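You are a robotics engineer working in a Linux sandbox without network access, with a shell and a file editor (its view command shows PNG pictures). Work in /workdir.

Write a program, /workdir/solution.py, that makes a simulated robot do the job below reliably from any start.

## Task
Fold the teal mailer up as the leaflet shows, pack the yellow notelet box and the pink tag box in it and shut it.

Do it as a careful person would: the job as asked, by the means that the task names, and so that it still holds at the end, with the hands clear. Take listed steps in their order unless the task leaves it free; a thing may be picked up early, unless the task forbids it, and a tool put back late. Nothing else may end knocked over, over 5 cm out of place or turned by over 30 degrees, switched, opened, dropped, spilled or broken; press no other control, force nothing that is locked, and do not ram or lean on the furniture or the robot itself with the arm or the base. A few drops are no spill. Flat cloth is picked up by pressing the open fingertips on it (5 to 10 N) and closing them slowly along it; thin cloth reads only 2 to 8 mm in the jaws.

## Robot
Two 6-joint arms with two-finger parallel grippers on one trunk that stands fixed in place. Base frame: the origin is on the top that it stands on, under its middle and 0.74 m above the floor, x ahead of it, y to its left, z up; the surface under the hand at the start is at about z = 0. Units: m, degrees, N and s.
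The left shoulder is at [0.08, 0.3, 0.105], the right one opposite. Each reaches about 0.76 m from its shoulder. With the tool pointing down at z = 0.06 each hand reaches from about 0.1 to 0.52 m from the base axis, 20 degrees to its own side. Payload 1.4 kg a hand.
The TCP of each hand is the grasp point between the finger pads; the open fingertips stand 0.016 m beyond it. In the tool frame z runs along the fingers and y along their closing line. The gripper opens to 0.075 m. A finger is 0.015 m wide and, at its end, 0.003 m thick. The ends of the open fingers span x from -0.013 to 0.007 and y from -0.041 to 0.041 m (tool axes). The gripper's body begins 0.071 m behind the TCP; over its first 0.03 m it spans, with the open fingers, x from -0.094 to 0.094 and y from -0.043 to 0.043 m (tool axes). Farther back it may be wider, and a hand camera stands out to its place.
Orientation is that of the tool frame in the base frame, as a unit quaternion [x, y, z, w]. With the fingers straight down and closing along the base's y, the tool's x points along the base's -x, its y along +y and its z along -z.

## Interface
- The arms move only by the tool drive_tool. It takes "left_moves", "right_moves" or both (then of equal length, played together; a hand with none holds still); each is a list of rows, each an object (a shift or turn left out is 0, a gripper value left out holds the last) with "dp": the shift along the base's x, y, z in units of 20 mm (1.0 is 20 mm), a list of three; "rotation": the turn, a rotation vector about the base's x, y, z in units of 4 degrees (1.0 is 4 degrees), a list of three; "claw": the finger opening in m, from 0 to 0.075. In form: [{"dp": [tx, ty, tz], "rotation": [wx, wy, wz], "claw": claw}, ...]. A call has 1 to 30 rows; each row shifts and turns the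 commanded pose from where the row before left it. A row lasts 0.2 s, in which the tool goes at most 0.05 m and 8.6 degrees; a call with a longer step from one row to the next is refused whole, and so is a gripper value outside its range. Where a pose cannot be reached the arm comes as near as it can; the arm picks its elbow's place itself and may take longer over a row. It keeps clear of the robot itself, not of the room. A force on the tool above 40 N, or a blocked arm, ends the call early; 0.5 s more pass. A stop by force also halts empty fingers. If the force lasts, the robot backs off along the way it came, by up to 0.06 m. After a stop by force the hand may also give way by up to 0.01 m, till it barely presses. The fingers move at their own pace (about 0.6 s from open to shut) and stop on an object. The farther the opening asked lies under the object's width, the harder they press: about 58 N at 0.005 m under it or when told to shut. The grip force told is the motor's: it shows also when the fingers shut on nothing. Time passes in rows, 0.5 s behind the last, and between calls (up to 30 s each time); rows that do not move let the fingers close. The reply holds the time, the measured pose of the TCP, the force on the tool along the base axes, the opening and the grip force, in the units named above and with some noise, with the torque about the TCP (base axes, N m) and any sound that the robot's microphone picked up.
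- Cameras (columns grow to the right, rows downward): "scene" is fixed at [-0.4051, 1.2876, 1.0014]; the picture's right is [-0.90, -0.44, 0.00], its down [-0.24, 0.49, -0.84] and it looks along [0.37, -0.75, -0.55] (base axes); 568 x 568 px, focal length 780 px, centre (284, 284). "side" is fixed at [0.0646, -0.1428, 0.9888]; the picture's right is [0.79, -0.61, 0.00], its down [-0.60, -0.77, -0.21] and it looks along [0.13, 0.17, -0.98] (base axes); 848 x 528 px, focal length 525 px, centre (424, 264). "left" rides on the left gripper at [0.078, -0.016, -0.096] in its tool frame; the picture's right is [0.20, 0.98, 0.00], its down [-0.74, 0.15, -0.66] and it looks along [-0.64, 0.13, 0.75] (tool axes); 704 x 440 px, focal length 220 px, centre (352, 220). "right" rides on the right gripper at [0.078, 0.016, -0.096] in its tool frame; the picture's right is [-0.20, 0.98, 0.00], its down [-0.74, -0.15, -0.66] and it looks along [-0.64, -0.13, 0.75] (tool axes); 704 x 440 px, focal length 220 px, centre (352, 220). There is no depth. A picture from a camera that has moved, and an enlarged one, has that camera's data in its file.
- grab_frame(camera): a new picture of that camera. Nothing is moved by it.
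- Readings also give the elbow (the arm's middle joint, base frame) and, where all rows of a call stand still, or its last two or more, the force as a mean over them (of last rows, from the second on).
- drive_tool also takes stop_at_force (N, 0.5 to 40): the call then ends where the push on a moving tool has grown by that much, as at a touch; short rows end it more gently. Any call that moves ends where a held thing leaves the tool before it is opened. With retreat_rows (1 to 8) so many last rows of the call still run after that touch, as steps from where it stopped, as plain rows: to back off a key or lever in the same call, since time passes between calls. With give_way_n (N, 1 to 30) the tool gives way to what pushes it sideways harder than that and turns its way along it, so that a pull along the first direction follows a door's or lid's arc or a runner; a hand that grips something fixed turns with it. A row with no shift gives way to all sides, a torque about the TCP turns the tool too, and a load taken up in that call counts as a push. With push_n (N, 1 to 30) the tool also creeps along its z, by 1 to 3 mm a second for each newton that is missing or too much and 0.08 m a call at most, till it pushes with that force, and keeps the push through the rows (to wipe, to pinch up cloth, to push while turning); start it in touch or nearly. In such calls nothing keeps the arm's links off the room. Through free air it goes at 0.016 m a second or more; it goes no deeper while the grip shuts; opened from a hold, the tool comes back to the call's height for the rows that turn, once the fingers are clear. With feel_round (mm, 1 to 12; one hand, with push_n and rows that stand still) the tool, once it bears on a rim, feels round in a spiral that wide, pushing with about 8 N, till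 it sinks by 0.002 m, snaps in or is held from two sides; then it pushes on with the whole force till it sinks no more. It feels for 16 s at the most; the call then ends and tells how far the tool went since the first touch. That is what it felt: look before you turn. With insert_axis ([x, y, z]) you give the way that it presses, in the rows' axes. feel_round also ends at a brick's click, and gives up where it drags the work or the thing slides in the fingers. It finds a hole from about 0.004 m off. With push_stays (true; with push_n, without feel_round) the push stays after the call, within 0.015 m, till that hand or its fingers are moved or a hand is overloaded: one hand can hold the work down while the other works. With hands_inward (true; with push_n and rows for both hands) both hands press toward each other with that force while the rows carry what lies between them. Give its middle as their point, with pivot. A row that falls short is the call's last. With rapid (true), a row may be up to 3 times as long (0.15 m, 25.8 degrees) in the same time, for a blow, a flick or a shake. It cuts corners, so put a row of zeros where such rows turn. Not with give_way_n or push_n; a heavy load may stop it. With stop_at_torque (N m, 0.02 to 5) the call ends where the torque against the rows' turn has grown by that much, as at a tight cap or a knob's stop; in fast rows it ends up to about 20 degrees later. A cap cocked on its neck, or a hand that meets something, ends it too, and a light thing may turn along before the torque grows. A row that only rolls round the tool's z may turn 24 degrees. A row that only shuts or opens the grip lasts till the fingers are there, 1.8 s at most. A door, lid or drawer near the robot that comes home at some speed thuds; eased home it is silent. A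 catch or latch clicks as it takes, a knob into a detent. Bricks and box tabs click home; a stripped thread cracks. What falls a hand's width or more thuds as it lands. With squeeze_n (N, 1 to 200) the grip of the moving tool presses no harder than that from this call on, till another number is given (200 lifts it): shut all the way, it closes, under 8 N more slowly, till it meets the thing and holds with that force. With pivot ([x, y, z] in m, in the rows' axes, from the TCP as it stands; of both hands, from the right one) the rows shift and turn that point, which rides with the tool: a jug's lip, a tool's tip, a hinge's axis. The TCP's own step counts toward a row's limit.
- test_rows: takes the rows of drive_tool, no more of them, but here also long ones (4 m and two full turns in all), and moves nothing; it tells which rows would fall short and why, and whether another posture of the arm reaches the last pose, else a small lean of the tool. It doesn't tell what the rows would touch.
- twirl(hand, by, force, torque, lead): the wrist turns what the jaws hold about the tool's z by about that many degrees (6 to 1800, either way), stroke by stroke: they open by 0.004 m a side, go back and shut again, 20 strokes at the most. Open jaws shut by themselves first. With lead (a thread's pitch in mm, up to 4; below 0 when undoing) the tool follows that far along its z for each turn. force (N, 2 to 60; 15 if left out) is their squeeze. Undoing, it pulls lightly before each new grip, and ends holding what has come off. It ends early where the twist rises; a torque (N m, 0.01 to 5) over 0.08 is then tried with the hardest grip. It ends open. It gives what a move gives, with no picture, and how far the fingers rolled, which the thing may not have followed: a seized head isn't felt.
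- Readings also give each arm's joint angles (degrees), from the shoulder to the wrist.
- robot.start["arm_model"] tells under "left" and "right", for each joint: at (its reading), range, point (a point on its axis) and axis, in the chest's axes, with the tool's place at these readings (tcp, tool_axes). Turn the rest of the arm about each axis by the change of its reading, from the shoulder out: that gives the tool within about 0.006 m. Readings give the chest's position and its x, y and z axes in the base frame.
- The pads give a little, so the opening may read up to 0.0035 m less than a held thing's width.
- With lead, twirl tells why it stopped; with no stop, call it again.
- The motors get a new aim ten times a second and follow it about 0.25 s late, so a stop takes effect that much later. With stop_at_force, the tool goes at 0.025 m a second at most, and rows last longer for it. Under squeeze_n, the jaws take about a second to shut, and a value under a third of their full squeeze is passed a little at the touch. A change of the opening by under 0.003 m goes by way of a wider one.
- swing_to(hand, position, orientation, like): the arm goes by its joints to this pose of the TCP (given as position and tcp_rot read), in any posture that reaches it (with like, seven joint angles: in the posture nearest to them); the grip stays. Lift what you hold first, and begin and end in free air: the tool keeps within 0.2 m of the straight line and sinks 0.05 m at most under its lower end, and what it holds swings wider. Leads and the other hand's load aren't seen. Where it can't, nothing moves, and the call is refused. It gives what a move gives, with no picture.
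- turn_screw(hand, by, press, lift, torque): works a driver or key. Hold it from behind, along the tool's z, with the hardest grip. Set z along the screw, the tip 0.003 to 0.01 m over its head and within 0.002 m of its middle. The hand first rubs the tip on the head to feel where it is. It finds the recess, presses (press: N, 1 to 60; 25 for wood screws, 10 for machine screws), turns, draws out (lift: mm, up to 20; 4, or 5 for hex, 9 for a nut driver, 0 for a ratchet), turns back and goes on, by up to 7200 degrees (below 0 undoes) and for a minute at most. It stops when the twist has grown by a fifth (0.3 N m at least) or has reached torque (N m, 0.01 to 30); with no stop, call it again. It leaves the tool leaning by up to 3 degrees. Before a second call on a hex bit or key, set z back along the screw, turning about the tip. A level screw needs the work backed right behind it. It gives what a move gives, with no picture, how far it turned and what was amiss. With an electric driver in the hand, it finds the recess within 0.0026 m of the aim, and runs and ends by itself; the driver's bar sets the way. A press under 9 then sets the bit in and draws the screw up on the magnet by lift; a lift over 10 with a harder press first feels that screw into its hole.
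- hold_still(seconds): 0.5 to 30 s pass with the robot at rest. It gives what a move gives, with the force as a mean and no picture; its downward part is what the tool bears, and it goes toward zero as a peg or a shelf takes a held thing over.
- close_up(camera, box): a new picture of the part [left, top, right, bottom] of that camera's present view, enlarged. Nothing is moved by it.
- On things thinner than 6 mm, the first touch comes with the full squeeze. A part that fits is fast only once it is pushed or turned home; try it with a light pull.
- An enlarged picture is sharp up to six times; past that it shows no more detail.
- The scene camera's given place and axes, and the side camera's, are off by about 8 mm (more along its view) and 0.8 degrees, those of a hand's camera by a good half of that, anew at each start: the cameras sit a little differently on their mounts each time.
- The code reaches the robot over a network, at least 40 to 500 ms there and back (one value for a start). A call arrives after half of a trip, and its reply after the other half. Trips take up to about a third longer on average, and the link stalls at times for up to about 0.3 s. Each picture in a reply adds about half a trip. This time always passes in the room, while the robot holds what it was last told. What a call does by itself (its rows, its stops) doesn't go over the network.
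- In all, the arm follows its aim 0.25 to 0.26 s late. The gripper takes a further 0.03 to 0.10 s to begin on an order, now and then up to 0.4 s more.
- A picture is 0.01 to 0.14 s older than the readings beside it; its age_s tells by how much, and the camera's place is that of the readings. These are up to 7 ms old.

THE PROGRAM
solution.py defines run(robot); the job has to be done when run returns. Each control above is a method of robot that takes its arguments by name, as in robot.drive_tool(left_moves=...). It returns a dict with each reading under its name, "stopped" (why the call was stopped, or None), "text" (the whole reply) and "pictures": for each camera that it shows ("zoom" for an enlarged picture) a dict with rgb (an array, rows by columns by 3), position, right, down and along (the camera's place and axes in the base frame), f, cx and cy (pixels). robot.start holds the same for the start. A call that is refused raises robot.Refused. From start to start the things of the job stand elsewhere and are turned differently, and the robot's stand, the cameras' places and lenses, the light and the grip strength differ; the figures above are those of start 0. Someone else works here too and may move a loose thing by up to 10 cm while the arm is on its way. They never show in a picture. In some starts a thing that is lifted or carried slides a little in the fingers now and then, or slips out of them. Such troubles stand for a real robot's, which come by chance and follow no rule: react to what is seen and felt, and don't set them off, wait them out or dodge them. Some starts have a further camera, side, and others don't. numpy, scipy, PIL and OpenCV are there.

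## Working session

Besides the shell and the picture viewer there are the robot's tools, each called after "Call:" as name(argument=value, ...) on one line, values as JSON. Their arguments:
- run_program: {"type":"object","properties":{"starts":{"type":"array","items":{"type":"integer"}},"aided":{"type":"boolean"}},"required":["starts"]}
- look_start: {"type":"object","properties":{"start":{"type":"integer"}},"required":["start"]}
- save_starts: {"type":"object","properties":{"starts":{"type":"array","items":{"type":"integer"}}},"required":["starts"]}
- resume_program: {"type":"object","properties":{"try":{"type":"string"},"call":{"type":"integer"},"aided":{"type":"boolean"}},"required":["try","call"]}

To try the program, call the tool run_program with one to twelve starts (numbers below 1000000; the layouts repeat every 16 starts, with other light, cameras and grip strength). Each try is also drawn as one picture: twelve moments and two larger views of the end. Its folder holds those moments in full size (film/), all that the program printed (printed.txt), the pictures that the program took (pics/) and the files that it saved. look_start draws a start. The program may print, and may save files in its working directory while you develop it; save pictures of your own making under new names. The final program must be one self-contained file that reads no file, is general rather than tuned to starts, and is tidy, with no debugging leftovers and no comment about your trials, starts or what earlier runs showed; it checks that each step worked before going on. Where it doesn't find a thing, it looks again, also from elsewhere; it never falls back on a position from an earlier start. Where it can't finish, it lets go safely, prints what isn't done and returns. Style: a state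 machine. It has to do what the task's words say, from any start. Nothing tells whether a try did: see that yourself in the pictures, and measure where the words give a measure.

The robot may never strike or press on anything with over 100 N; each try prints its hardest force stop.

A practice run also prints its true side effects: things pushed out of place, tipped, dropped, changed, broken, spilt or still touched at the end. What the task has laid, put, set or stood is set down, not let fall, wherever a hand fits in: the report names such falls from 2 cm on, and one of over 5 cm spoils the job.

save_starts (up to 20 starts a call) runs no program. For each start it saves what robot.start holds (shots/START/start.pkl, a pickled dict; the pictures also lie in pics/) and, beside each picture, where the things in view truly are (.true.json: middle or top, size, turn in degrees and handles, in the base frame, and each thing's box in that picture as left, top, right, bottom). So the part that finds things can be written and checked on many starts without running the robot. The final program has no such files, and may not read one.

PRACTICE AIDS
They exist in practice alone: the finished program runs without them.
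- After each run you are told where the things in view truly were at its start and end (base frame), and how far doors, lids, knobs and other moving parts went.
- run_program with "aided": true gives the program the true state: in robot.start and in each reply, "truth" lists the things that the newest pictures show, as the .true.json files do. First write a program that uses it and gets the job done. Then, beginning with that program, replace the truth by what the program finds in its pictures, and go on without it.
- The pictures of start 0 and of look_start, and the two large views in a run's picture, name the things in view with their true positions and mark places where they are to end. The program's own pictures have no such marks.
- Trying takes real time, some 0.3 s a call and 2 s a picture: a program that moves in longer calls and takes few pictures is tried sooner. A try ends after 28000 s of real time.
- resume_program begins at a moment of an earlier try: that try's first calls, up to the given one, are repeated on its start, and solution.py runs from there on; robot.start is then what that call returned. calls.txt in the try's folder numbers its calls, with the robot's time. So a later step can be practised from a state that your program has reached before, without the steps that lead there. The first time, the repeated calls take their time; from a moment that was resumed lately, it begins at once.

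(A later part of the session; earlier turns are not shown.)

```bash
cd /workdir && cat src/c_mailer.py src/d_room.py src/f_hands.py
```

```text
# ---------------------------------------------------------------- the mailer
# Its frame lies on the table under the middle of its floor: x along the front wall, y toward the lid.
# A side is -1 (left) or 1 (right), an end -1 (front) or 1 (back). Its measures are in mm.

CARD = 3.0
END_FOLD, SIDE_FOLD, EAR_FOLD, WING_FOLD = 56.5, 88.3, 85.0, 77.0
RIM_FOLD, LINER_FOLD, LINER_EDGE = 146.4, 153.1, 208.8
LID_FOLD, TUCK_FOLD = 114.4, 224.0
FOLDED = 77                                  # degrees from which an ear or a wall counts as folded
SIDES = ENDS = (-1, 1)
WALL_NAME = {-1: "front wall", 1: "back wall"}
SIDE_NAME = {-1: "left", 1: "right"}


def ear_name(side, end):
    return f"{SIDE_NAME[side]} {WALL_NAME[end].split()[0]} ear"


def strip_names(side):
    return [f"{SIDE_NAME[side]} {part}" for part in ("outer wall", "wall top", "inner wall")]


def wing_name(side):
    return f"{SIDE_NAME[side]} lid wing"


class Panel:
    """A piece of the blank. It lies outward of its fold and turns up about it."""

    def __init__(self, parent, outward, fold, corners):
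        corners = np.array(corners, float)
        following = np.roll(corners, -1, 0)
        if np.sum(corners[:, 0] * following[:, 1] - corners[:, 1] * following[:, 0]) < 0:
            corners = corners[::-1]
        self.parent, self.corners = parent, corners * MM
        self.axis = np.cross(outward, EZ)
        self.pivot = (fold * outward + CARD / 2 * EZ) * MM


def cut_blank():
    def mirrored(half, axis):
        flip = (-1, 1) if axis == 0 else (1, -1)
        return np.vstack([half, np.array(half)[::-1] * flip])

    wall = [(85.3, END_FOLD), (85.3, LID_FOLD)]
    notch = [(10.7, LID_FOLD), (7.6, 106.8), (2.5, 104.0)]
    ear = [(EAR_FOLD, 59.5), (133, 59.8), (137, 63.9), (137, 96.6), (112.3, 110.3), (EAR_FOLD, 112.3)]
    wing = [(WING_FOLD, 117), (84.6, 118.7), (91.3, 121.7), (101.3, 128.7), (113, 142.8), (125.7, 162.8),
            (125.7, 200.3), (WING_FOLD, 217.6)]
    tuck = [(72.5, TUCK_FOLD), (72.5, 252), (70.8, 261), (66, 268.8), (58.5, 273.7), (50, 275.5)]
    strip = [(SIDE_FOLD, [(SIDE_FOLD, END_FOLD), (93.6, 57.8), (RIM_FOLD, 57.8)]),
             (RIM_FOLD, [(RIM_FOLD, 53.5), (LINER_FOLD, 53.5)]),
             (LINER_FOLD, [(LINER_FOLD, 53.3), (LINER_EDGE, 50.8)])]
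    panels = {"floor": Panel(None, EY, 0, mirrored([(SIDE_FOLD, -END_FOLD), (SIDE_FOLD, END_FOLD)], 0)),
              "front wall": Panel("floor", -EY, END_FOLD, mirrored(wall + notch, 0) * (1, -1)),
              "back wall": Panel("floor", EY, END_FOLD, mirrored(wall, 0)),
              "lid": Panel("back wall", EY, LID_FOLD, mirrored([(77.5, LID_FOLD), (77.5, TUCK_FOLD)], 0)),
              "tuck flap": Panel("lid", EY, TUCK_FOLD, mirrored(tuck, 0))}
    for side in SIDES:
        for end in ENDS:
            panels[ear_name(side, end)] = Panel(WALL_NAME[end], side * EX, EAR_FOLD, np.array(ear) * (side, end))
        panels[wing_name(side)] = Panel("lid", side * EX, WING_FOLD, np.array(wing) * (side, 1))
        parent = "floor"
        for name, (fold, half) in zip(strip_names(side), strip):
            panels[name] = Panel(parent, side * EX, fold, mirrored(half, 1) * (side, 1))
            parent = name
    return panels


PANELS = cut_blank()


def about(name, angle):
    """The motion of turning by an angle about a panel's fold."""
    panel = PANELS[name]
    R = turn(panel.axis, angle)
    return pose(panel.pivot - R @ panel.pivot, R)


def panel_poses(folds):
    """Where each panel has gone from its place in the flat blank, for fold angles in degrees.

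    The floor's own angle is that by which it is tipped up about its front edge.
    """
    poses = {"floor": about("front wall", -folds.get("floor", 0))}
    for name, panel in PANELS.items():
        if panel.parent:
            poses[name] = poses[panel.parent] @ about(name, folds.get(name, 0))
    return poses


def mailer_plates(place, folds, names=PANELS):
    """The panels as plates: the pose of each, its corners and its thickness."""
    poses = panel_poses(folds)
    return [(place @ poses[name], PANELS[name].corners, CARD * MM) for name in names]


# ---------------------------------------------------------------- clearance

FINGER_BALLS = np.array([(-1, 1, 12, 5), (-4, 3, -8, 8), (-18, 3, -6, 5), (-4, 7, -32, 9), (-22, 7, -26, 9),
                         (-39, 7, -28, 7), (-6, 11, -57, 12), (-32, 11, -55, 12), (-58, 11, -52, 11),
                         (-85, 11, -63, 11)]) * MM
PALM_BALLS = np.array([(x, y, -81, 13) for x in (-86, -59, -32, -6) for y in (-30, 0, 30)] +
                      [(-44, 0, z, 31) for z in (-115, -145)] + [(5, 0, -114, 10), (42, 0, -110, 14)]) * MM
FINGERS = 2 * len(FINGER_BALLS)
HAND = FINGERS + len(PALM_BALLS) + 1
UPPER_ARM = slice(HAND, HAND + 6)
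LINK_RADIUS = 0.046
WRIST_BALLS = np.array([(37, 9, 33), (0, -2, 32), (-30, -16, 25)]) * MM
POST_FOOT, POST_TOP = np.array([-0.007, -0.002, 0.098]), np.array([-0.147, 0, 0.5])
POST_DRUMS = (0.063, 0.054), (0.041, 0.098)  # radius and height
POLE_RADIUS = 0.032
ARM_DRUM, ARM_PLATE = (0.04, 0.166), (0.05, 0.117, 0.045)
UNREACHABLE = -1.0
DETOURS = (0, 0, 40), (0, 0, 90), (-40, 0, 15), (-60, 0, 60), (0, 0, 150)


def hull(arm, q, opening, camera=0.026):
    """Balls (x, y, z, radius) that fill fingers, palm, camera, links and what is carried."""
    T, P, A = arm.chain(q)
    finger = FINGER_BALLS + (0, opening / 2, 0, 0)
    hand = np.vstack([finger, finger * (1, -1, 1, 1), PALM_BALLS, np.r_[arm.mount[:3, 3], camera]])
    hand[:, :3] = carry(T, hand[:, :3])
    links = np.vstack([np.linspace(P[1], P[2], 6), np.linspace(P[2], P[3], 7), (P[3] + P[4]) / 2])
    wrist = P[4] + WRIST_BALLS[:, :2] @ [A[4], unit(P[3] - P[4] - 0.04 * A[4])]
    return np.vstack([hand, np.c_[links, np.full(len(links), LINK_RADIUS)], np.c_[wrist, WRIST_BALLS[:, 2]],
                      np.c_[carry(T, arm.load[:, :3]), arm.load[:, 3]]])


def ball_gap(a, b):
    return (np.linalg.norm(a[:, None, :3] - b[None, :, :3], axis=2) - a[:, None, 3] - b[None, :, 3]).min()


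def drum_gap(balls, foot, radius, height):
    aside = np.linalg.norm(balls[:, :2] - foot[:2], axis=1) - radius
    return (np.hypot(np.maximum(aside, 0), np.maximum(balls[:, 2] - height, 0)) - balls[:, 3]).min()


def post_gap(balls):
    pole = POST_TOP - POST_FOOT
    d = balls[:, :3] - POST_FOOT
    d -= np.clip(d @ pole / (pole @ pole), 0, 2)[:, None] * pole
    return min([(np.linalg.norm(d, axis=1) - POLE_RADIUS - balls[:, 3]).min()] +
               [drum_gap(balls, POST_FOOT, *drum) for drum in POST_DRUMS])


def base_gap(balls, foot):
    d = np.maximum(np.abs(balls[:, :3] - foot) - ARM_PLATE, 0)
    return min((np.linalg.norm(d, axis=1) - balls[:, 3]).min(), drum_gap(balls, foot, *ARM_DRUM))


def within(points, corners):
    """Which points of a plane lie in a polygon."""
    sides = np.roll(corners, -1, 0) - corners
    d = points[:, None, :2] - corners
    level = (d[..., 1] < 0) != (d[..., 1] < sides[:, 1])
    return (level & (d[..., 0] < d[..., 1] * sides[:, 0] / (sides[:, 1] + 1e-15))).sum(1) % 2 == 1


def plate_gap(balls, T, corners, thickness):
    """Gap to a plate whose underside has these corners in the plane z = 0 of the pose T."""
    X = carry(inverse(T), balls[:, :3])
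    sides = np.roll(corners, -1, 0) - corners
    d = X[:, None, :2] - corners
    along = np.clip((d * sides).sum(2) / ((sides * sides).sum(1) + 1e-12), 0, 1)
    aside = np.linalg.norm(d - along[..., None] * sides, axis=2).min(1)
    over = np.maximum(np.abs(X[:, 2] - thickness / 2) - thickness / 2, 0)
    return (np.hypot(np.where(within(X, corners), 0, aside), over) - balls[:, 3]).min()


def rectangle(length, width):
    return np.array([(1, 1), (-1, 1), (-1, -1), (1, -1)]) * (length / 2, width / 2)


class Stance:
    """An arm at one pose: the space it truly fills, and that which the robot's own guard reckons with."""

    def __init__(self, arm, q, opening, force=np.zeros(3)):
        told = q + arm.torques(q, force) / STIFFNESS
        self.arm, self.q = arm, q
        self.true = hull(arm, q + arm.bend(q, 0), opening, 0.016) + np.r_[arm.error[BASE], 0]
        self.told = hull(arm, told, opening)
        self.slack = min(arm.slack(q), arm.slack(told))

    def own_gap(self):
        """The least gap to the table, the post, the arms' bases and the joints' ends (a degree for 3 mm)."""
        foot = self.arm.foot
        gaps = [3 * MM * (self.slack - 1), (self.true[FINGERS:, 2] - self.true[FINGERS:, 3]).min()]
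        for balls in (self.true, self.told):
            gaps += [post_gap(balls), base_gap(balls[:HAND], foot), base_gap(balls[:HAND], foot * (1, -1, 1))]
        gaps.append(ball_gap(self.told[:HAND], self.told[UPPER_ARM]) - 0.003)
        return min(gaps)

    def gap_to(self, other):
        return min(ball_gap(self.true, other.true), ball_gap(self.told, other.told))


class Room:
    """Knows what stands where, and finds free ways for the hands."""

    def __init__(self, body):
        self.body = body
        self.plates = {}                     # name: (pose, corners, thickness)

    def stances(self, hand, poses, opening, force=np.zeros(3)):
        """The arm at each of the poses, or None if one is out of reach."""
        arm, q, found = self.body.arms[hand], None, []
        for T in poses:
            q, miss = arm.reach(T, q)
            if miss > 1e-3:
                return None
            found.append(Stance(arm, q, opening, force))
        return found

    def now(self, hand):
        arm = self.body.arms[hand]
        stance = Stance(arm, arm.q, arm.width)
        stance.told = hull(arm, arm.aim, arm.width)
        return stance

    def gap(self, stances, plates=(), others=()):
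        """The least gap of the stances to the robot, to the plates and to the other arm's stances."""
        if stances is None:
            return UNREACHABLE
        balls = np.vstack([s.true for s in stances])
        return min([s.own_gap() for s in stances] + [plate_gap(balls, *plate) for plate in plates] +
                   [s.gap_to(o) for s in stances for o in others])

    def way(self, hand, goal, opening, plates):
        """Poses that lead to the goal, as clear of everything as can be, and their least gap."""
        arm, start = self.body.arms[hand], self.body.where(hand)
        other = [self.now(partner(hand))]
        first, (last, miss) = arm.q, arm.reach(goal)
        if miss > 1e-3:
            raise Trouble(f"the {hand} hand cannot reach")

        def least(qs):
            return self.gap([Stance(arm, q, opening) for q in qs], plates, other)

        def beside(T, shift):
            q, miss = arm.reach(shifted(T, np.array(shift) * MM))
            return [np.clip(q, arm.limits[:, 0] + 0.05, arm.limits[:, 1] - 0.05)] if miss < 1e-3 else []

        enough = min(0.012, least([first]) - 0.002, least([last]) - 0.002)
        rest = [arm.reach(rest_pose(arm))[0]]
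        routes = [[]]
        for shift in DETOURS:
            up, down = beside(start, shift), beside(goal, shift)
            routes += [down, up, up + down]
        routes += [rest] + [beside(start, shift) + rest + beside(goal, shift) for shift in DETOURS[1:]]
        best = None
        for route in routes:
            knots = [first] + route + [last]
            qs = np.vstack([np.linspace(a, b, int(np.abs(b - a).max() / 0.09) + 3) for a, b in zip(knots, knots[1:])])
            found = least(qs), knots
            if best is None or found[0] > best[0]:
                best = found
            if found[0] >= enough:
                break
        return [T for a, b in zip(best[1], best[1][1:]) for T in arm.sweep(a, b)], best[0]


def partner(hand):
    return HANDS[1 - HANDS.index(hand)]


def facing(along, x_axis):
    """The tool's orientation from the way its fingers point and the side its camera is on."""
    z = unit(along)
    x = unit(x_axis - z * np.dot(x_axis, z))
    return np.stack([x, np.cross(z, x), z], 1)


def rest_pose(arm):
    out = EX
    return pose(arm.foot + 0.2 * out + 0.19 * EZ, facing(0.55 * out - EZ, -out))


# ---------------------------------------------------------------- hand moves in the mailer's frame

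def sin(degrees):
    return np.sin(np.radians(degrees))


def cos(degrees):
    return np.cos(np.radians(degrees))


def tool(side, tilt=0, lean=0, roll=0, yaw=0):
    """A hand that comes from one side, its camera outward and its jaws closing along y.

    Roll turns the camera to the front; tilt takes the wrist out to that side, lean takes it to the front.
    """
    return (turn(EZ, yaw) @ turn(EX, lean) @ turn(EY, side * tilt) @ turn(EZ, -side * roll) @
            facing(-EZ, side * EX))


def at(point, R, toward=None, opening=0.0):
    """The pose that puts the fingertips at a point (mm), or the tip of the finger that lies toward a direction."""
    offset = TIP_POINT if toward is None else TIP_POINT + EY * np.sign(R[:, 1] @ toward) * opening / 2
    return pose(np.array(point, float) * MM - R @ offset + 0.005 * abs(R[2, 0]) * EZ, R)


def grip_on(u, v, way, flip=1):
    """The pose that pinches the flat blank at a point (mm), the wrist lying that way (degrees) from it."""
    back = np.array([cos(way), sin(way), 0])
    R = facing(-back, flip * np.cross(EZ, back))
    return pose(np.array([u, v, CARD / 2]) * MM - R @ TIP_POINT, R)


def between(rows, count):
    """Rows of numbers with that many steps from each to the next."""
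    rows = np.array(rows, float)
    return np.vstack([np.linspace(a, b, count + 1)[1:] for a, b in zip(rows, rows[1:])])


def best_of(options, score):
    """The option with the highest score, and that score."""
    scores = [score(option) for option in options]
    return options[int(np.argmax(scores))], max(scores)


class Hands:
    """Moves the hands round the mailer, whose place and folds it keeps."""

    def __init__(self, robot):
        self.robot = robot
        self.body = Body(robot)
        self.room = Room(self.body)
        self.place = np.eye(4)
        self.folds = {name: 0.0 for name in PANELS}

    def card(self, names=PANELS):
        return mailer_plates(self.place, self.folds, names)

    def things(self):
        return list(self.room.plates.values())

    def stances(self, hand, poses, opening=0.0, force=(0, 0, 0), place=None):
        place = self.place if place is None else place
        return self.room.stances(hand, [place @ T for T in poses], opening, place[:3, :3] @ force)

    def here(self, hand):
        return inverse(self.place) @ self.body.where(hand)

    def tip(self, hand, toward=None):
        """Where the fingertips are (mm), or the tip of the finger that lies toward a direction."""
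        T = self.here(hand)
        return (T[:3, 3] - at((0, 0, 0), T[:3, :3], toward, self.body.arms[hand].claw)[:3, 3]) / MM

    def run(self, paths, claws=None, pushes=None, still=0, leeway=0.0, point=TIP_POINT):
        """Runs poses, and forces to push with, given in the mailer's frame. It may end a leeway (m) short."""
        why = self.body.follow({h: [self.place @ T for T in path] for h, path in paths.items()}, claws or {},
                               {h: np.array(f, float) @ self.place[:3, :3].T for h, f in (pushes or {}).items()},
                               still, point)
        if why: self.note(why)
        if why and any(np.linalg.norm(gap(self.here(h), path[-1])[:3]) > leeway for h, path in paths.items()):
            raise Trouble(why)

    def trace(self, hand, poses, claw=None, push=None, **options):
        self.run({hand: poses}, None if claw is None else {hand: claw}, None if push is None else {hand: push},
                 **options)

    def slide(self, hand, *goals, speed=0.015, **options):
        self.trace(hand, self.body.line(self.here(hand), goals, speed), **options)

    def travel(self, hand, goal, claw=None, still=0):
        """Goes to a pose by a way that is clear of everything."""
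        arm = self.body.arms[hand]
        opening = max(arm.width, claw or 0)
        path, room = self.room.way(hand, self.place @ goal, opening, self.things() + self.card())
        if room < 0: self.note(f"travel room {room * 1000:.0f}", hand)
        self.trace(hand, [inverse(self.place) @ T for T in path], claw, still=still)

    def rest(self, hand):
        arm = self.body.arms[hand]
        if np.abs(gap(self.body.where(hand), rest_pose(arm))).max() > 0.03:
            self.travel(hand, inverse(self.place) @ rest_pose(arm))
        if np.abs((arm.aim - arm.q) / FRICTION).max() > 1.8:
            self.body.swing(hand, rest_pose(arm))

    def leave(self, hand, *shifts, claw=None):
        self.withdraw(hand, *(shifts or [(0, 0, 50)]), claw=claw)
        self.rest(hand)

    def press(self, hand, T, force, claw, height=0.04):
        """Comes down on a pose from above and keeps pressing there."""
        self.travel(hand, shifted(T, height * EZ), claw)
        heights = np.r_[np.arange(height - 0.012, 0.012, -0.012), 0.012, 0.012, 0.009, 0.006, 0.003, np.zeros(5)]
        shares = np.r_[np.zeros(len(heights) - 4), 0.25, 0.5, 0.75, 1]
        self.trace(hand, [shifted(T, z * EZ) for z in heights], push=np.outer(shares, -force * EZ))

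    def withdraw(self, hand, *shifts, claw=None):
        """Stops pushing, and leaves by these shifts (mm)."""
        T = self.here(hand)
        self.body.arms[hand].needs = Arm.needs
        goals = [shifted(T, d * MM) for d in np.cumsum(np.array(shifts, float), 0)]
        self.trace(hand, [T] * (2 if claw is None else 4) + self.body.line(T, goals, 0.015), claw, leeway=0.03)

    def wait(self, seconds):
        self.body.take(self.robot.hold_still(seconds=seconds))
```

```bash
cd /workdir && cat src/k_shove.py src/l_job.py
```

```text
# ---------------------------------------------------------------- sliding the flat blank

MIDDLE = np.array([0, 0.054, 0])             # its centre of weight
OUTLINE = np.array([np.r_[a + share * (b - a), 0] for panel in PANELS.values()
                    for a, b in zip(panel.corners, np.roll(panel.corners, -1, 0)) for share in (0, 0.5)])
SQUEEZE, SCRAPE = 3.0, 3.0                   # N with which the fingertips bear on the edges and on the table


def facing_nooks():
    """Pairs of inside corners that face each other: where a fingertip sits (mm) and the way it comes from."""
    rear, fore, waist, neck = (143, 63, 9, 10), (143, -63, 9, -10), (97, 118, 17, 6), (84, 223, 11, 9)
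    notch = 0, -110, 0, -16
    pairs = [(rear, fore), (waist, waist), (waist, fore), (neck, fore), (neck, waist), (waist, notch), (rear, notch),
             (fore, fore), (rear, rear)]
    return [np.array([a, b]) * [[side, 1] * 2, [-side, 1] * 2] for pair in pairs for a, b in {pair, pair[::-1]}
            for side in SIDES]


def slide_path(start, goal, swivel):
    """Places from one to another; the blank's middle is there early, while it still turns by the swivel (radians)."""
    first, last = carry(start, MIDDLE), carry(goal, MIDDLE)
    shifts, turns = np.linalg.norm(last - first) / 0.025, abs(swivel) / 0.16
    count = int(max(shifts, turns)) + 1
    return [flat_pose(*(first + min(1, k / (int(shifts) + 1)) * (last - first))[:2], yaw_of(start) + k / count * swivel)
            @ pose(-MIDDLE) for k in range(count + 1)]


def remoteness(place, goal):
    """The turn between two places in radians, and as much for each 0.25 m between them."""
    return abs(yaw_of(inverse(place) @ goal)) + 4 * np.linalg.norm(carry(place, MIDDLE) - carry(goal, MIDDLE))


def digging(stance, going):
    """How far the arm's give turns friction on a sliding fingertip into pressure on the table; at 1 it jams."""
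    J = np.array([stance.arm.torques(stance.q, axis) for axis in np.eye(3)])
    give = J / STIFFNESS @ J[2]
    return give @ going / (np.linalg.norm(going) + 0.002) / give[2]


class Shoving(Lid):
    """Takes the flat blank between a fingertip of each hand and slides it over the table."""

    def __init__(self, robot):
        super().__init__(robot)
        self.table = None                    # its least and greatest x and y
        self.slips = Counter()               # how often the blank got away from each pair of nooks

    def blank_gap(self, places, plates):
        balls = np.vstack([np.c_[carry(place, OUTLINE), np.zeros(len(OUTLINE))] for place in places])
        return min([ROOMY] + [plate_gap(balls, *plate) for plate in plates])

    def on_table(self, points):
        return np.all((self.table[0] <= points[..., :2]) & (points[..., :2] <= self.table[1]))

    def nook_options(self, hand, nook, other, places):
        """For each way to hold the hand: its pose in the nook, and its stances as far as it can go along."""
        out = unit(np.r_[nook[:2] - other[:2], 0])
        tips = np.array([carry(place, np.r_[nook[:2], 0] * MM) for place in places])
        count = ([self.on_table(tip) for tip in tips] + [False]).index(False)
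        options = []
        for roll in (90, -90) if count > 1 else ():
            for tilt, lean in (12, 0), (0, 0), (22, 0), (10, 18), (10, -18), (-10, 0):
                T = at(np.r_[nook[:2], 0], tool(1, tilt, lean, roll, np.degrees(np.arctan2(out[1], out[0]))))
                first = self.stances(hand, [shifted(T, np.r_[nook[2:], z] * MM) for z in (40, 0)], place=places[0])
                if self.room.gap(first, self.things()) < 0.006:
                    continue
                stances = []
                for place, going in zip(places[:count], np.gradient(tips, axis=0)):
                    stance = self.stances(hand, [T], 0, -SQUEEZE * out, place)
                    if self.room.gap(stance, self.things()) < 0.008 or digging(stance[0], going) > 0.6:
                        break
                    stances += stance
                options.append((T, stances))
                if len(stances) == count:
                    break
        return [option for option in options if len(option[1]) > 1]

    def best_hold(self, places):
        """The hold that takes the blank farthest along these places: how far, its nooks and the hands' poses."""
        clear = min(0.008, self.blank_gap(places[:1], self.things()) - 0.002)
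        places = places[:([self.blank_gap([place], self.things()) > clear for place in places] + [False]).index(False)]
        holds = [(-np.inf, 0, 0, None, None)]
        for nooks in facing_nooks():
            if (self.place[:3, :2] @ unit(nooks[0, :2] - nooks[1, :2]))[1] < 0.2:
                continue
            lefts = self.nook_options("left", nooks[0], nooks[1], places)
            rights = self.nook_options("right", nooks[1], nooks[0], places) if lefts else []
            for (left, these), (right, those) in [(a, b) for a in lefts for b in rights]:
                gaps = [a.gap_to(b) for a, b in zip(these, those)] + [0]
                count = next(k for k, apart in enumerate(gaps) if apart < 0.02)
                if count > 1:
                    holds.append((count - 2.5 * self.slips[nooks.tobytes()], min(gaps[:count]), count, nooks, (left, right)))
        return max(holds, key=lambda hold: hold[:2])[2:]

    def shove_plan(self, goal):
        """The hold and the way that leave the least to do. Where the table is narrow, it turns nearer the robot."""
        swivel = yaw_of(inverse(self.place) @ goal)
        swivels = [swivel] + [swivel - np.sign(swivel) * 2 * np.pi] * int(abs(swivel) > 2.2)
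        plans = []
        for nearer in (0, 0.04, -0.04, 0.08):
            for swivel in swivels:
                places = slide_path(self.place, shifted(goal, -nearer * EX), swivel)
                count, nooks, seats = self.best_hold(places)
                if count > 1:
                    plans.append((remoteness(places[count - 1], goal), nooks, seats, places[:count]))
            if any(plan[0] < max(0.1, remoteness(self.place, goal) - 1.2) for plan in plans):
                break
        if not plans:
            raise Trouble("the hands find no hold on the flat mailer")
        return min(plans, key=lambda plan: plan[0])[1:]

    def shove(self, nooks, seats, places):
        self.note(f"room {nooks[:, :2].tolist()} {len(places)} to {np.round(places[-1][:2, 3], 3).tolist()} {np.degrees(yaw_of(places[-1])):.0f}")
        ways = np.c_[nooks[:, 2:], (0, 0)] * MM
        inward = np.outer((-1, 1), unit(np.r_[nooks[0, :2] - nooks[1, :2], 0]))
        moves = [inverse(self.place) @ place for place in self.body.line(places[0], places[1:], 0.009, 3.2)]
        paths, pushes = {}, {}
        for hand, seat, way, push in zip(HANDS, seats, ways, SQUEEZE * inward):
            self.press(hand, shifted(seat, way - 0.001 * EZ), 2.5, 0.0, 0.035)
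            seat = shifted(seat, np.clip(self.tip(hand)[2], -3, 1) * MM * EZ)
            paths[hand] = [shifted(seat, share * way) for share in np.linspace(1, 0, 7)] + [M @ seat for M in moves]
            squeeze = np.vstack([np.outer((0, 0, 0.1, 0.3, 0.5, 0.8, 1), push), [M[:3, :3] @ push for M in moves]])
            steps = np.gradient([carry(T, TIP_POINT) for T in paths[hand]], axis=0)
            steps /= np.linalg.norm(steps, axis=1, keepdims=True) + MM
            bearing = [SCRAPE + np.linalg.norm(force) * abs(digging(stance, self.place[:3, :3] @ force))
                       for stance, force in zip(self.stances(hand, paths[hand]), squeeze)]
            pushes[hand] = squeeze + np.c_[bearing] * (0.85 * steps - EZ)
        try:
            self.run(paths, pushes=pushes, still=1)
            self.place = places[-1]
            self.note("shoved", "left")
        finally:
            self.run({hand: [shifted(self.here(hand), (0.4 * way + z * EZ) * (z > 0)) for z in (0, 0.004, 0.015, 0.03, 0.05)]
                      for hand, way in zip(HANDS, ways)}, leeway=0.03)


# ---------------------------------------------------------------- the job

PATIENCE = {"assess": 60, "bring": 14, "front_ear": 6, "side_wall": 6, "fill": 5}


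class Job(Shoving):
    """A state machine: each state does one step, sees how it went and returns the state to go on with."""

    def __init__(self, robot):
        super().__init__(robot)
        self.tries = Counter()
        self.goal = None                     # where the flat blank is to lie
        self.packed = []

    def work(self):
        state = self.survey
        while state:
            state = self.attempt(state)
        self.free_hands()
        missing = self.missing()
        print("Not done: " + "; ".join(missing) + "." if missing else "The mailer is folded, packed and shut.")

    def attempt(self, state):
        """Runs a state, unless it has had all its tries. After trouble the hands let go and things are looked at anew."""
        name = state.__name__
        self.tries[name] += 1
        if self.tries[name] > PATIENCE.get(name, 3):
            return None
        try:
            return state()
        except (Trouble, self.robot.Refused, np.linalg.LinAlgError) as trouble:
            print(f"{name}: {trouble}")
            self.free_hands()
            return state if name in ("survey", "clear", "bring", "settle") else self.assess

    def free_hands(self):
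        """Opens the jaws, draws them back along the fingers and takes both hands to rest."""
        self.folds.update({name: min(angle, 100) for name, angle in self.folds.items()}, floor=0)
        for hand, arm in self.body.arms.items():
            arm.load, arm.needs = Arm.load, Arm.needs
        for hand, arm in self.body.arms.items():
            try:
                if np.abs(gap(self.body.where(hand), rest_pose(arm))).max() > 0.03:
                    self.withdraw(hand, -45 * self.here(hand)[:3, 2], (0, 0, 25), claw=arm.width + 0.02)
                self.rest(hand)
            except (Trouble, self.robot.Refused):
                with suppress(self.robot.Refused):
                    self.body.swing(hand, rest_pose(arm))

    def missing(self):
        walls = [name for name in PANELS if name.endswith(("ear", "front wall", "back wall", "outer wall"))]
        return ([f"the {name} is not folded" for name in walls if self.measured[name] < FOLDED] +
                [f"the {name} is not packed" for name in BOXES if name not in self.packed] +
                ["the lid is not shut"] * int(self.measured["lid"] < FOLDED))

    def survey(self):
        for hand, arm in self.body.arms.items():
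            self.body.swing(hand, perch(arm, *SURVEY[0]))
        views = self.find_blank()
        self.note("found")
        self.room.plates.update(leaflet_plates(views, self.card()))
        self.find_boxes(BOXES, views)
        views += self.look_round([], carry(self.place, (0, 0.03, 0)))
        counts = self.calibrate(views, self.place)
        self.note(f"calibrated {counts}")
        self.room.plates.update(leaflet_plates(views, self.card()))
        self.find_boxes(BOXES, views)
        self.choose_place()
        return self.clear

    def choose_place(self):
        """Takes the table to reach as far as the things on it, and finds room ahead for the flat blank."""
        points = [carry(T, np.c_[corners, np.zeros(len(corners))]) for T, corners, _ in self.card() + self.things()]
        points = np.vstack(points + [[(0, -0.4, 0), (0.1, 0.4, 0)]])[:, :2]
        self.table = points.min(0), points.max(0) + 0.008
        fixed = [plate for name, plate in self.room.plates.items() if name not in BOXES]
        for x in np.arange(min(0.18, self.table[1][0] - 0.125), 0.09, -0.01):
            self.goal = flat_pose(x, 0, -np.pi / 2)
            if self.blank_gap([self.goal], fixed) > 0.012:
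                break
        self.note(f"goal {x:.3f} table {np.round(self.table, 2).tolist()} {list(self.room.plates)}")

    def in_the_way(self, name, T):
        places = slide_path(self.place, self.goal, yaw_of(inverse(self.place) @ self.goal))
        gaps = [self.blank_gap(part, [box_plate(name, T)]) for part in (places[:1], places)]
        return gaps[1] < min(0.012, gaps[0] - 0.002) or np.linalg.norm(T[:3, 3] - carry(self.goal, MIDDLE)) < 0.31

    def free_spots(self, name):
        others = [plate for other, plate in self.room.plates.items() if other != name] + self.card()
        spots = [flat_pose(x, side * y, 0) for x in (0.26, 0.22) for y in (0.34, 0.37) for side in SIDES]
        return [T for T in spots if self.on_table(T[:3, 3] + 0.03 * EX) and not self.in_the_way(name, T) and
                min(plate_gap(np.r_[T[:3, 3], 0.065][None], *plate) for plate in others) > 0]

    def clear(self):
        """Sets aside a box that lies where the blank has to go."""
        self.find_boxes([name for name in BOXES if name not in self.room.plates], [])
        for name in BOXES:
            if self.in_the_way(name, self.room.plates[name][0]):
                self.move_box(name, self.free_spots(name))
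        return self.bring

    def bring(self):
        """Slides the flat blank on toward lying square ahead, its lid away from the robot."""
        if remoteness(self.place, self.goal) < 0.18 + 0.02 * self.tries["bring"]:
            return self.settle
        nooks, seats, places = self.shove_plan(self.goal)
        try:
            self.shove(nooks, seats, places)
        except Trouble as trouble:
            print(trouble)
        for hand in HANDS:
            self.rest(hand)
        self.find_again()
        if remoteness(self.place, places[-1]) > 0.3:
            self.slips[nooks.tobytes()] += 1
        else:
            self.slips.clear()
        return self.bring

    def find_again(self):
        """Measures where the flat blank has got to."""
        try:
            self.look()
        except Trouble:
            self.find_blank()
        self.folds = dict.fromkeys(PANELS, 0.0)
        self.measured = dict(self.folds)

    def settle(self):
        """Sets the arms by the blank once more, where they are going to work."""
        views = self.look_round([PERCHES[0], PERCHES[1], SURVEY[0]], carry(self.place, (0, 0.03, 0)))
        counts = self.calibrate(views, self.place)
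        self.note(f"calibrated {counts}")
        if min(counts) < 4:
            self.find_again()
            return self.bring
        return self.first_ear

    def assess(self):
        """Looks at the mailer and chooses the first step that is not done."""
        views = self.look()
        folds = self.folds
        back_ears, front_ears = ([folds[ear_name(side, end)] for side in SIDES] for end in (1, -1))
        walls = [folds[strip_names(side)[0]] for side in SIDES]
        if max(walls) < LIFTED:
            if max(back_ears) < FOLDED:
                return self.first_ear
            if min(back_ears) < FOLDED or folds["front wall"] < LIFTED or folds["back wall"] < 30:
                return self.walls
            if folds["front wall"] < 70:
                return self.front_wall
            if min(front_ears) < FOLDED:
                return self.front_ear
            if folds["front wall"] < 80:
                return self.upright
        if min(walls) < FOLDED:
            return self.side_wall
        self.packed += [name for name in BOXES if name not in self.packed + list(self.room.plates) and
                        self.lies_inside(name, views)]
        if len(self.packed) < len(BOXES):
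            return self.fill
        if folds["lid"] < FOLDED:
            return self.shut
        return None if self.tries["finish"] else self.finish

    def first_ear(self):
        self.fold_handle()
        return self.assess

    def walls(self):
        side = max(SIDES, key=lambda side: self.folds[ear_name(side, 1)])
        self.raise_walls(HAND_AT[side], side)
        self.let_go(HAND_AT[side])
        self.rest(HAND_AT[-side])
        return self.assess

    def front_wall(self):
        self.hold_floor(-1, 10, 25)
        self.crease_front(1)
        self.leave("left")
        return self.assess

    def front_ear(self):
        side = 1 if self.folds[ear_name(1, -1)] < FOLDED else -1
        self.hold_floor(-side)
        self.fold_front_ear(side)
        if side < 0:
            self.nudge_front(side)
        self.leave(HAND_AT[side])
        self.leave(HAND_AT[-side])
        return self.assess

    def upright(self):
        self.hold_floor(1)
        self.nudge_front(-1)
        for hand in HANDS:
            self.leave(hand)
        return self.assess

    def side_wall(self):
        side = 1 if self.folds[strip_names(1)[0]] < FOLDED else -1
        if self.folds[strip_names(-side)[0]] < FOLDED:
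            self.roll_strip(side, self.hold_back_wall(-side), lambda: self.let_go(HAND_AT[-side], 0.02))
        else:
            self.roll_strip(side, self.hold_side_wall(-side), lambda: self.leave_wall(-side))
        self.leave_wall(side)
        return self.assess

    def fill(self):
        self.pack(next(name for name in BOXES if name not in self.packed))
        return self.assess

    def shut(self):
        self.roll_tuck(self.fold_wings())
        self.shut_lid()
        for hand in HANDS:
            self.rest(hand)
        return self.assess

    def finish(self):
        self.square_up()
        return self.assess


def run(robot):
    Job(robot).work()
```

```bash
cd /workdir && cat src/f_look.py src/g_walls.py
```

```text
# ---------------------------------------------------------------- looking

BOXES = {"yellow notelet box": np.array([100, 56, 17]) * MM, "pink tag box": np.array([85, 46, 17]) * MM}
SURVEY = (0, 0.17, 0.17, 22, 0), (-10, 0.17, 0.15, 10, -100), (20, 0.18, 0.16, 20, 70), (75, 0.2, 0.15, 15, 30)
WIDER_SURVEY = (30, 0.2, 0.22, 40, 0), (-15, 0.18, 0.2, 30, -50), (50, 0.17, 0.16, 15, 100), (0, 0.15, 0.13, 5, -115)
PERCHES = (55, 0.16, 0.22, 30, 40), (25, 0.25, 0.19, 20, 72, 30)


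def box_plate(name, T):
    return T, rectangle(*BOXES[name][:2]), BOXES[name][2]


def perch(arm, bearing, radius, height, tilt, roll, nod=0):
    """A pose high beside the arm's own base. Bearing and roll count toward the other arm."""
    inward = -np.sign(arm.foot[1])
    Z = turn(EZ, inward * bearing)
    return pose(arm.foot + radius * Z @ EX + height * EZ,
                Z @ turn(EY, -tilt) @ turn(EZ, inward * roll) @ turn(EY, -nod) @ facing(-EZ, -EX))


def close_poses(arm, point):
    """Poses of many turns from which the hand's camera sees the table round a point."""
    out = unit(point - arm.foot)
    across = np.cross(EZ, out)
    centre = arm.foot + out * np.clip(np.linalg.norm(point - arm.foot), 0.28, 0.42)
    return [pose(centre + np.array(shift) * MM @ [out, across, EZ],
                 turn(across, -tilt) @ turn(out, lean) @ turn(EZ, roll) @ facing(-EZ, -out))
            for *shift, tilt, lean, roll in [(-20, 0, 130, 10, 0, 0), (0, 40, 70, 20, -15, 70), (0, 0, 60, 50, 0, 85),
                                             (30, 0, 50, 8, 0, 20), (-40, 0, 60, 15, 25, 0), (0, -40, 70, 20, 15, -70),
                                             (0, 0, 60, 50, 0, -85), (20, 0, 90, 15, -25, -20)]]


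def likeliest_place(views, place, folds):
    """Of many places round one, that at which most of the mailer falls on teal."""
    poses = panel_poses(folds)
    points = np.vstack([carry(poses[name], np.c_[0.9 * p.corners + 0.1 * p.corners.mean(0), np.zeros(len(p.corners))])
                        for name, p in PANELS.items()])
    shifts = np.mgrid[-0.12:0.121:0.01, -0.12:0.121:0.01, 0:1].reshape(3, -1).T
    found = []
    for yaw in np.radians(np.arange(-45, 46, 5)):
        turned = place @ flat_pose(0, 0, yaw)
        scores = -np.linalg.norm(shifts, axis=1)
        for view in views:
            X = carry(inverse(view.camera()), carry(turned, points) + shifts[:, None])
            scores += np.nan_to_num(view.value("teal", project(view.picture, X)).clip(0, 0.6), nan=0.3).mean(1) * 10
        found.append((scores.max(), shifted(turned, shifts[np.argmax(scores)])))
    return max(found, key=lambda f: f[0])[1]


def rolled_folds(side):
    """The folds on one side once its strip is rolled over the ears."""
    return dict(zip(strip_names(side) + [ear_name(side, end) for end in ENDS], (90, 87, 92, 90, 90)))


def fit_mailer(views, place, folds):
    """Measures place and folds, beginning from a guess. Returns how well they fit, and them.

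    A side wall that stands upright by itself is latched.
    """
    def latched(angles):
        return {name: angle for side in SIDES if angles[strip_names(side)[0]] > FOLDED
                for name, angle in rolled_folds(side).items()}

    free = [name for name in list(PANELS)[1:] if name not in latched(folds) or "outer" in name]

    def state(x):
        return place @ flat_pose(*x[:3]), {**folds, **{name: folds[name] + d for name, d in zip(free, x[3:])}}

    spread = [0.012, 0.012, 0.08] + [10 if abs(folds[name]) > 8 else 3 for name in free]
    fit = Fit(views, "teal", lambda x: mailer_plates(*state(x)), spread, reaches=(30, 20, 14, 9, 6, 4, 3), cuts=True)
    place, folds = state(fit.numbers)
    return fit, place, {**folds, **latched(folds)}


class Eyes(Hands):
    """Finds the things in pictures, and keeps track of the mailer."""

    def __init__(self, robot):
        super().__init__(robot)
        self.samples = {camera: [picture] for camera, picture in robot.start["pictures"].items()}
        self.measured = dict(self.folds)

    def view(self, camera):
        picture = self.body.picture(camera)
        self.samples[camera] = (self.samples[camera] + [picture])[:9]
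        balls = np.vstack([self.room.now(hand).true for hand in HANDS])
        return View(picture, white_point(self.samples[camera]), balls, self.body.arms.get(camera))

    def views_from(self, hand, poses):
        """The hand's views from those of the poses that are clear of everything."""
        views, plates = [], self.things() + self.card()
        for T in poses:
            if self.room.gap(self.room.stances(hand, [T], 0), plates, [self.room.now(partner(hand))]) > 0.012:
                self.travel(hand, inverse(self.place) @ T, 0.0, still=1)
                views.append(self.view(hand))
        return views

    def look_round(self, perches, near=None):
        """Each hand's views from these perches, and from close over a point."""
        views = []
        for hand, arm in self.body.arms.items():
            poses = [perch(arm, *numbers) for numbers in perches] + ([] if near is None else close_poses(arm, near))
            views += self.views_from(hand, poses)
            self.rest(hand)
        return views

    def calibrate(self, views, place):
        """Sets the arms and the mailer's place by views of the flat blank. Tells how many fit for each hand."""
        arms = list(self.body.arms.values())
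        self.place, good = calibrate(arms, views, place)
        return [sum(view.arm is arm for view in good) for arm in arms]

    def find_blank(self):
        """Looks round for the flat blank. Returns the views."""
        views = []
        for perches in (SURVEY, WIDER_SURVEY):
            views += self.look_round(perches)
            for place in best_places(table_map(views, "teal", CARD * MM), [p.corners for p in PANELS.values()],
                                     range(0, 360, 5), 3):
                if sum(self.calibrate(views, place)) >= 3:
                    return views
        raise Trouble("the flat mailer is nowhere to be seen")

    def find_boxes(self, names, views):
        """Looks for boxes on the table in the views, and then from elsewhere."""
        others = (lambda: views, lambda: self.look_round(SURVEY), lambda: self.look_round(WIDER_SURVEY),
                  lambda: [self.view("scene")])
        for more in others:
            seen = more()
            places = {name: box_place(seen, name.split()[0], BOXES[name]) for name in names}
            self.room.plates.update({name: box_plate(name, T) for name, T in places.items() if T is not None})
            names = [name for name in names if places[name] is None]
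            if not names:
                return
        raise Trouble(f"the {names[0]} is nowhere to be seen")

    def mailer_views(self, perches):
        """One view for each hand."""
        views = []
        for (hand, arm), numbers in zip(self.body.arms.items(), perches):
            views += self.views_from(hand, [perch(arm, *numbers)])
            self.rest(hand)
        return views

    def guesses(self):
        """The folds as they should be now, and as they are if some of what was done since the last look has failed."""
        groups = [strip_names(side) for side in SIDES]
        groups += [[name] for name in PANELS if not any(name in group for group in groups)]
        moved = [group for group in groups if abs(self.folds[group[0]] - self.measured[group[0]]) > 25]
        return [self.folds] + [self.measured] * (len(moved) > 1) + [
            {**self.folds, **{name: self.measured[name] + share * (self.folds[name] - self.measured[name]) for name in group}}
            for group in moved for share in (0, 0.6)]

    def look(self):
        """Measures the mailer's place and folds, from more sides while they are in doubt. Returns the views."""
        views = []
        for count, perches in enumerate((PERCHES, PERCHES[::-1], SURVEY[1:3])):
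            views += self.mailer_views(perches)
            for moved in (False, True) if views else ():
                guess = likeliest_place(views, self.place, self.folds) if moved else self.place
                fits = [fit_mailer(views, guess, folds) for folds in self.guesses()]
                worths = [f[0].worth() + 4 * len(views) * (f is fits[0]) for f in fits]
                fit, place, folds = fits[np.argmax(worths)]
                self.note(f"fit {fit.hits}/{fit.wanted} {[int(w - worths[0]) for w in worths[1:]]}")
                if fit.hits > 80 and fit.share() > 0.72:
                    rivals = [f[2] for f, worth in zip(fits, worths) if worth > max(worths) - 20]
                    if count == 0 and any(abs(rival[name] - folds[name]) > 70 for rival in rivals for name in PANELS):
                        break
                    self.place, self.folds, self.measured = place, folds, dict(folds)
                    return views
        raise Trouble("the mailer cannot be made out")


# ---------------------------------------------------------------- flaps and walls

HOLD = 14.0                                  # N with which a hand holds the card down
BITE = 6.0                                   # N with which a finger bears on an edge to lift it
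LIFTED = 16                                  # degrees from which a finger gets under a flap
ROOMY = 0.02                                 # a gap beyond which more is no better
WORK_PLACE = flat_pose(0.25, 0, -np.pi / 2)
TALL = ("lid", "tuck flap", wing_name(-1), wing_name(1))
HAND_AT = dict(zip(SIDES, HANDS))


class Flap:
    """A panel's fold at one place along it, as the panel that bears it stands. Its measures are in mm."""

    def __init__(self, name, along, length, folds=None):
        panel = PANELS[name]
        T = panel_poses(folds or {})[panel.parent]
        self.name, self.length = name, length
        self.out, self.up = T[:3, :3] @ np.cross(EZ, panel.axis), T[:3, 2]
        self.side = int(np.sign(self.out[0]))
        self.fold = carry(T, panel.pivot * (1, 1, 0) + along * MM * np.abs(panel.axis)) / MM

    def radial(self, angle):
        return self.out * cos(angle) + self.up * sin(angle)

    def point(self, angle, radius):
        return self.fold + radius * self.radial(angle)

    def pad(self, angle, radius, roll):
        """The open jaws, the outer pad at the flap's edge."""
        return at(self.point(angle, radius), tool(self.side, 7, 0, roll), self.out, 0.06)

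    def sweep(self, steps, orient, count=4):
        """Poses and forces of the shut fingers, from rows of angle, share of the length, force and a setting."""
        steps = between(steps, count)
        return ([at(self.point(a, share * self.length), orient(setting)) for a, share, _, setting in steps],
                [force * self.radial(a + 90) for a, _, force, _ in steps])

    def plough(self, roll, lean=0, under=0, count=4):
        """Goes under the flap's lifted edge and folds it right over."""
        return self.sweep([(14 - under, 1.3, 0, 25), (2 - under, 1.25, 0, 25), (5 - under, 0.92, 1, 25),
                           (20, 0.8, 2, 25), (45, 0.82, 2, 22), (70, 0.85, 2, 18), (95, 0.75, 2, 14),
                           (120, 0.72, 2, 12), (145, 0.72, 3, 10), (168, 0.72, 3, 10)],
                          lambda tilt: tool(self.side, tilt, lean, roll), count)


class Walls(Eyes):
    """Raises the front and back walls and folds their ears in."""

    def lift_edge(self, hand, flap, roll, top):
        """Bears on a flat flap's edge with a pad and takes it up by friction."""
        def pad(angle, radius, z):
            return shifted(flap.pad(angle, radius, roll), z * MM * EZ)

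        def reached():
            return self.tip(hand, flap.out) - flap.fold

        self.press(hand, pad(0, flap.length + 9, -2), 2, 0.06)
        self.trace(hand, [pad(0, flap.length + d, -1) for d in (6, 4, 2, 0, 0, 0)], still=1,
                   push=np.outer([0.3, 0.5, 0.7, 0.9, 1, 1], -BITE * flap.out) - EZ)
        radius, table = reached() @ flap.out, reached()[2]
        self.note(f"seat {radius:.1f} {table:.1f}", hand)
        angles = np.r_[0, 1, 2:12:2, 12:top:3, top]
        self.trace(hand, [pad(a, radius, table) for a in angles], still=1,
                   push=[min(2, 0.6 + a / 3) * flap.radial(a + 90) - BITE * flap.radial(a - 5) for a in angles])
        self.note("lifted", hand)
        self.trace(hand, [pad(a, radius + 4, table) for a in np.linspace(top, 25, 6)] + [pad(25, radius + 25, 0)] * 2)

    def fold_over(self, hand, flap, sweep, seconds):
        """Pushes a flap over, holds it there and lets it spring back."""
        poses, forces = sweep
        self.trace(hand, poses, push=forces)
        self.wait(seconds)
        self.note("over", hand)
        self.trace(hand, poses[:len(poses) // 2:-2])

    def handle_plan(self):
        """The back ear that is easiest to fold as the blank lies: the room, its side, the hand's roll and the hold."""
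        plans = [(UNREACHABLE, 0, 0, None)]
        for side, roll in [(side, roll) for side in SIDES for roll in (90, -90)]:
            hand, flap = HAND_AT[side], Flap(ear_name(side, 1), 80, 52)
            parts = [self.stances(hand, [flap.pad(0, 61, roll)], 0.06),
                     self.stances(hand, [flap.pad(a, 52, roll) for a in (0, 70)], 0.06, -BITE * flap.out),
                     self.stances(hand, flap.plough(roll, count=1)[0], 0, -2 * flap.out),
                     self.stances(hand, [self.ear_grip(side, 155, 0)], 0.05)]
            if None in parts:
                continue
            taken = sum(parts, [])
            holds = [at((-side * u, 82, 2), tool(-side, tilt, 0, twist)) for u in (70, 45) for tilt in (0, 15, 30)
                     for twist in (90, -90, 0)]
            hold, room = best_of(holds, lambda T: min(ROOMY, self.room.gap(
                self.stances(partner(hand), [T], 0, -HOLD * EZ), self.things(), taken)))
            plans.append((min(room, self.room.gap(taken, self.things())), side, roll, hold))
        return max(plans, key=lambda plan: plan[0])

    def fold_handle(self):
        room, side, roll, hold = self.handle_plan()
        self.note(f"plan {side} {roll} room {room * 1000:.0f}")
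        if room < 0:
            raise Trouble("the hands have no room at the back ears")
        hand = HAND_AT[side]
        flap = Flap(ear_name(side, 1), 80, 52)
        self.rest(hand)
        self.press(partner(hand), hold, HOLD, 0.0)
        sweep = flap.plough(roll)
        if self.folds[flap.name] > LIFTED:
            self.travel(hand, sweep[0][0], 0.0)
        else:
            self.lift_edge(hand, flap, roll, 70)
            self.slide(hand, sweep[0][0], claw=0.0, still=2)
        self.folds[flap.name] = 95
        self.fold_over(hand, flap, sweep, 1)
        self.leave(hand, (side * 8, 0, 35))
        self.leave(partner(hand))

    def ear_grip(self, side, way, wall, ear=90):
        """The pinch on a back ear, at these angles of the wall and the ear."""
        name = ear_name(side, 1)
        G = grip_on(side * (100 if way > 145 else 115), 86, 90 - side * (way - 90), -side)
        return panel_poses({name: ear, "back wall": wall})[name] @ G

    def holds(self, hand, layers):
        """Whether the jaws have that many layers of card between them."""
        return -2.3 < self.body.arms[hand].width / MM - layers * CARD < 3

    def pinch(self, hand, T, opening=0.05, layers=1, ways=None):
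        """Comes to a pose along the fingers, or by other shifts (mm) from it, and shuts them on the card."""
        first, *others = [shifted(T, way * MM) for way in np.array(ways or [-60 * T[:3, 2]])]
        self.travel(hand, first, opening)
        self.slide(hand, *others, T, still=1)
        self.trace(hand, [T] * 5, np.linspace(0.8 * opening, 0, 5), still=2)
        self.note(f"grip {self.body.arms[hand].width}", hand)
        if not self.holds(hand, layers):
            raise Trouble(f"the {hand} hand missed the card")
        self.body.arms[hand].needs = 0.0007

    def let_go(self, hand, opening=0.04):
        self.leave(hand, -60 * self.here(hand)[:3, 2], claw=opening)

    def drag(self, hand, G, goal):
        """Takes the mailer to a place by the grip G."""
        places = self.body.line(self.place, [goal], 0.01, 3)
        self.trace(hand, [inverse(self.place) @ place @ G for place in places], still=1)
        self.place = goal

    def raise_walls(self, hand, side):
        """By the back ear, raises the back wall and tips the floor up against the held front wall."""
        def grip(wall, floor=0):
            return about("front wall", -floor) @ self.ear_grip(side, 155, wall - floor)

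        self.pinch(hand, grip(self.folds["back wall"]))
        self.trace(hand, [grip(a) for a in np.linspace(self.folds["back wall"], 40, 11)], push=-3 * EZ)
        self.note("raised", hand)
        self.drag(hand, grip(40), WORK_PLACE)
        self.note("dragged", hand)
        other = partner(hand)
        self.trace(hand, [grip(a) for a in (37, 34, 31, 30)], push=-4 * EZ)
        self.folds["back wall"] = 30
        flap = Flap(ear_name(-side, 1), 84, 52, self.folds)
        if self.folds[flap.name] < FOLDED:
            sweep = flap.plough(90, 15, 11)
            self.travel(other, sweep[0][0], 0.0)
            self.folds[flap.name] = 95
            self.fold_over(other, flap, sweep, 1)
            self.withdraw(other, (-side * 15, -20, 35))
        self.note("second ear", hand)
        self.trace(hand, [grip(a) for a in (33, 36, 40)], push=-3 * EZ)
        if self.folds["front wall"] >= LIFTED:
            self.folds["back wall"] = self.measured["back wall"]
            return
        self.press(other, at((-side * 100, -92, 2), tool(-side, 15, 20, -35)), HOLD, 0.0)
        self.trace(hand, [grip(max(40, a + 15), a) for a in np.arange(0, 76, 2.5)], push=-2 * EZ)
        self.note("tipped", hand)
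        self.wait(12)
        self.trace(hand, [grip(a + 15 + (72 - a) * 0.8, a) for a in np.arange(72, 38, -3)])
        self.folds.update({"floor": 39, "front wall": 39, "back wall": 41})
        self.leave(other, (0, -12, 35))
        self.trace(hand, [grip(80, a) for a in np.arange(36, -1, -3)], push=-4 * EZ)
        self.note("down", hand)
        self.wait(10)
        self.trace(hand, [grip(a) for a in range(80, 43, -4)], push=-2 * EZ)
        self.folds.update({"floor": 0, "front wall": 27, "back wall": 42})

    def hold_floor(self, side, u=38, v=0):
        """The hand of that side stands on the floor with both fingers."""
        self.press(HAND_AT[side], at((side * u, v, 2), tool(side, 25)), 18, 0.04, 0.05)

    def crease_front(self, side):
        """Folds the front wall so far over that it stays upright."""
        hand, flap = HAND_AT[side], Flap("front wall", side * 58, 58)
        sweep = flap.sweep([(22, 1.35, 0, 0), (12, 1.2, 0, 0), (18, 0.9, 1, 0), (50, 0.85, 2, 0.2), (75, 0.8, 3, 0.45),
                            (100, 0.78, 3, 0.7), (122, 0.78, 4, 0.9), (141, 0.78, 4, 1)],
                           lambda s: tool(side, 14 + 17 * s, 22 - 7 * s, 5 - 30 * s))
        self.travel(hand, sweep[0][0], 0.0)
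        self.folds.update({"front wall": 88, ear_name(-1, -1): -14, ear_name(1, -1): -14})
        self.fold_over(hand, flap, sweep, 20)
        self.withdraw(hand, (0, -12, 35))

    def fold_front_ear(self, side):
        """Pushes low down, where the wall does not give way."""
        hand, flap = HAND_AT[side], Flap(ear_name(side, -1), -69, 52, self.folds)
        sweep = flap.sweep([(-50, 0.9, 0, -10), (-20, 0.75, 0, 0), (10, 0.75, 1, 10), (40, 0.75, 1, 40), (70, 0.75, 1, 70),
                            (100, 0.75, 1, 100), (130, 0.75, 1, 130), (150, 0.75, 1, 150)],
                           lambda a: tool(side, np.interp(a, (0, 60), (15, 28)), np.interp(a, (10, 130), (43, 0)), 85))
        self.travel(hand, sweep[0][0], 0.0)
        self.folds.update({"front wall": 84, flap.name: 93})
        self.fold_over(hand, flap, sweep, 3)
        self.withdraw(hand, (side * 15, 0, 5), (side * 15, 0, 50))

    def nudge_front(self, side):
        """Stands the front wall up again after the ears have pulled it outward."""
        hand, flap = HAND_AT[side], Flap("front wall", side * 50, 58)
        sweep = flap.sweep([(45, 1.2, 0, 0), (40, 0.95, 0, 0), (55, 0.8, 0, 0), (75, 0.75, 1, 0), (92, 0.75, 1.5, 0)],
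                           lambda _: tool(side, 24, 24, -10))
        self.travel(hand, sweep[0][0], 0.0)
        self.fold_over(hand, flap, sweep, 3)
        self.folds["front wall"] = 88
        self.withdraw(hand, (0, -12, 0), (0, -5, 35))
```

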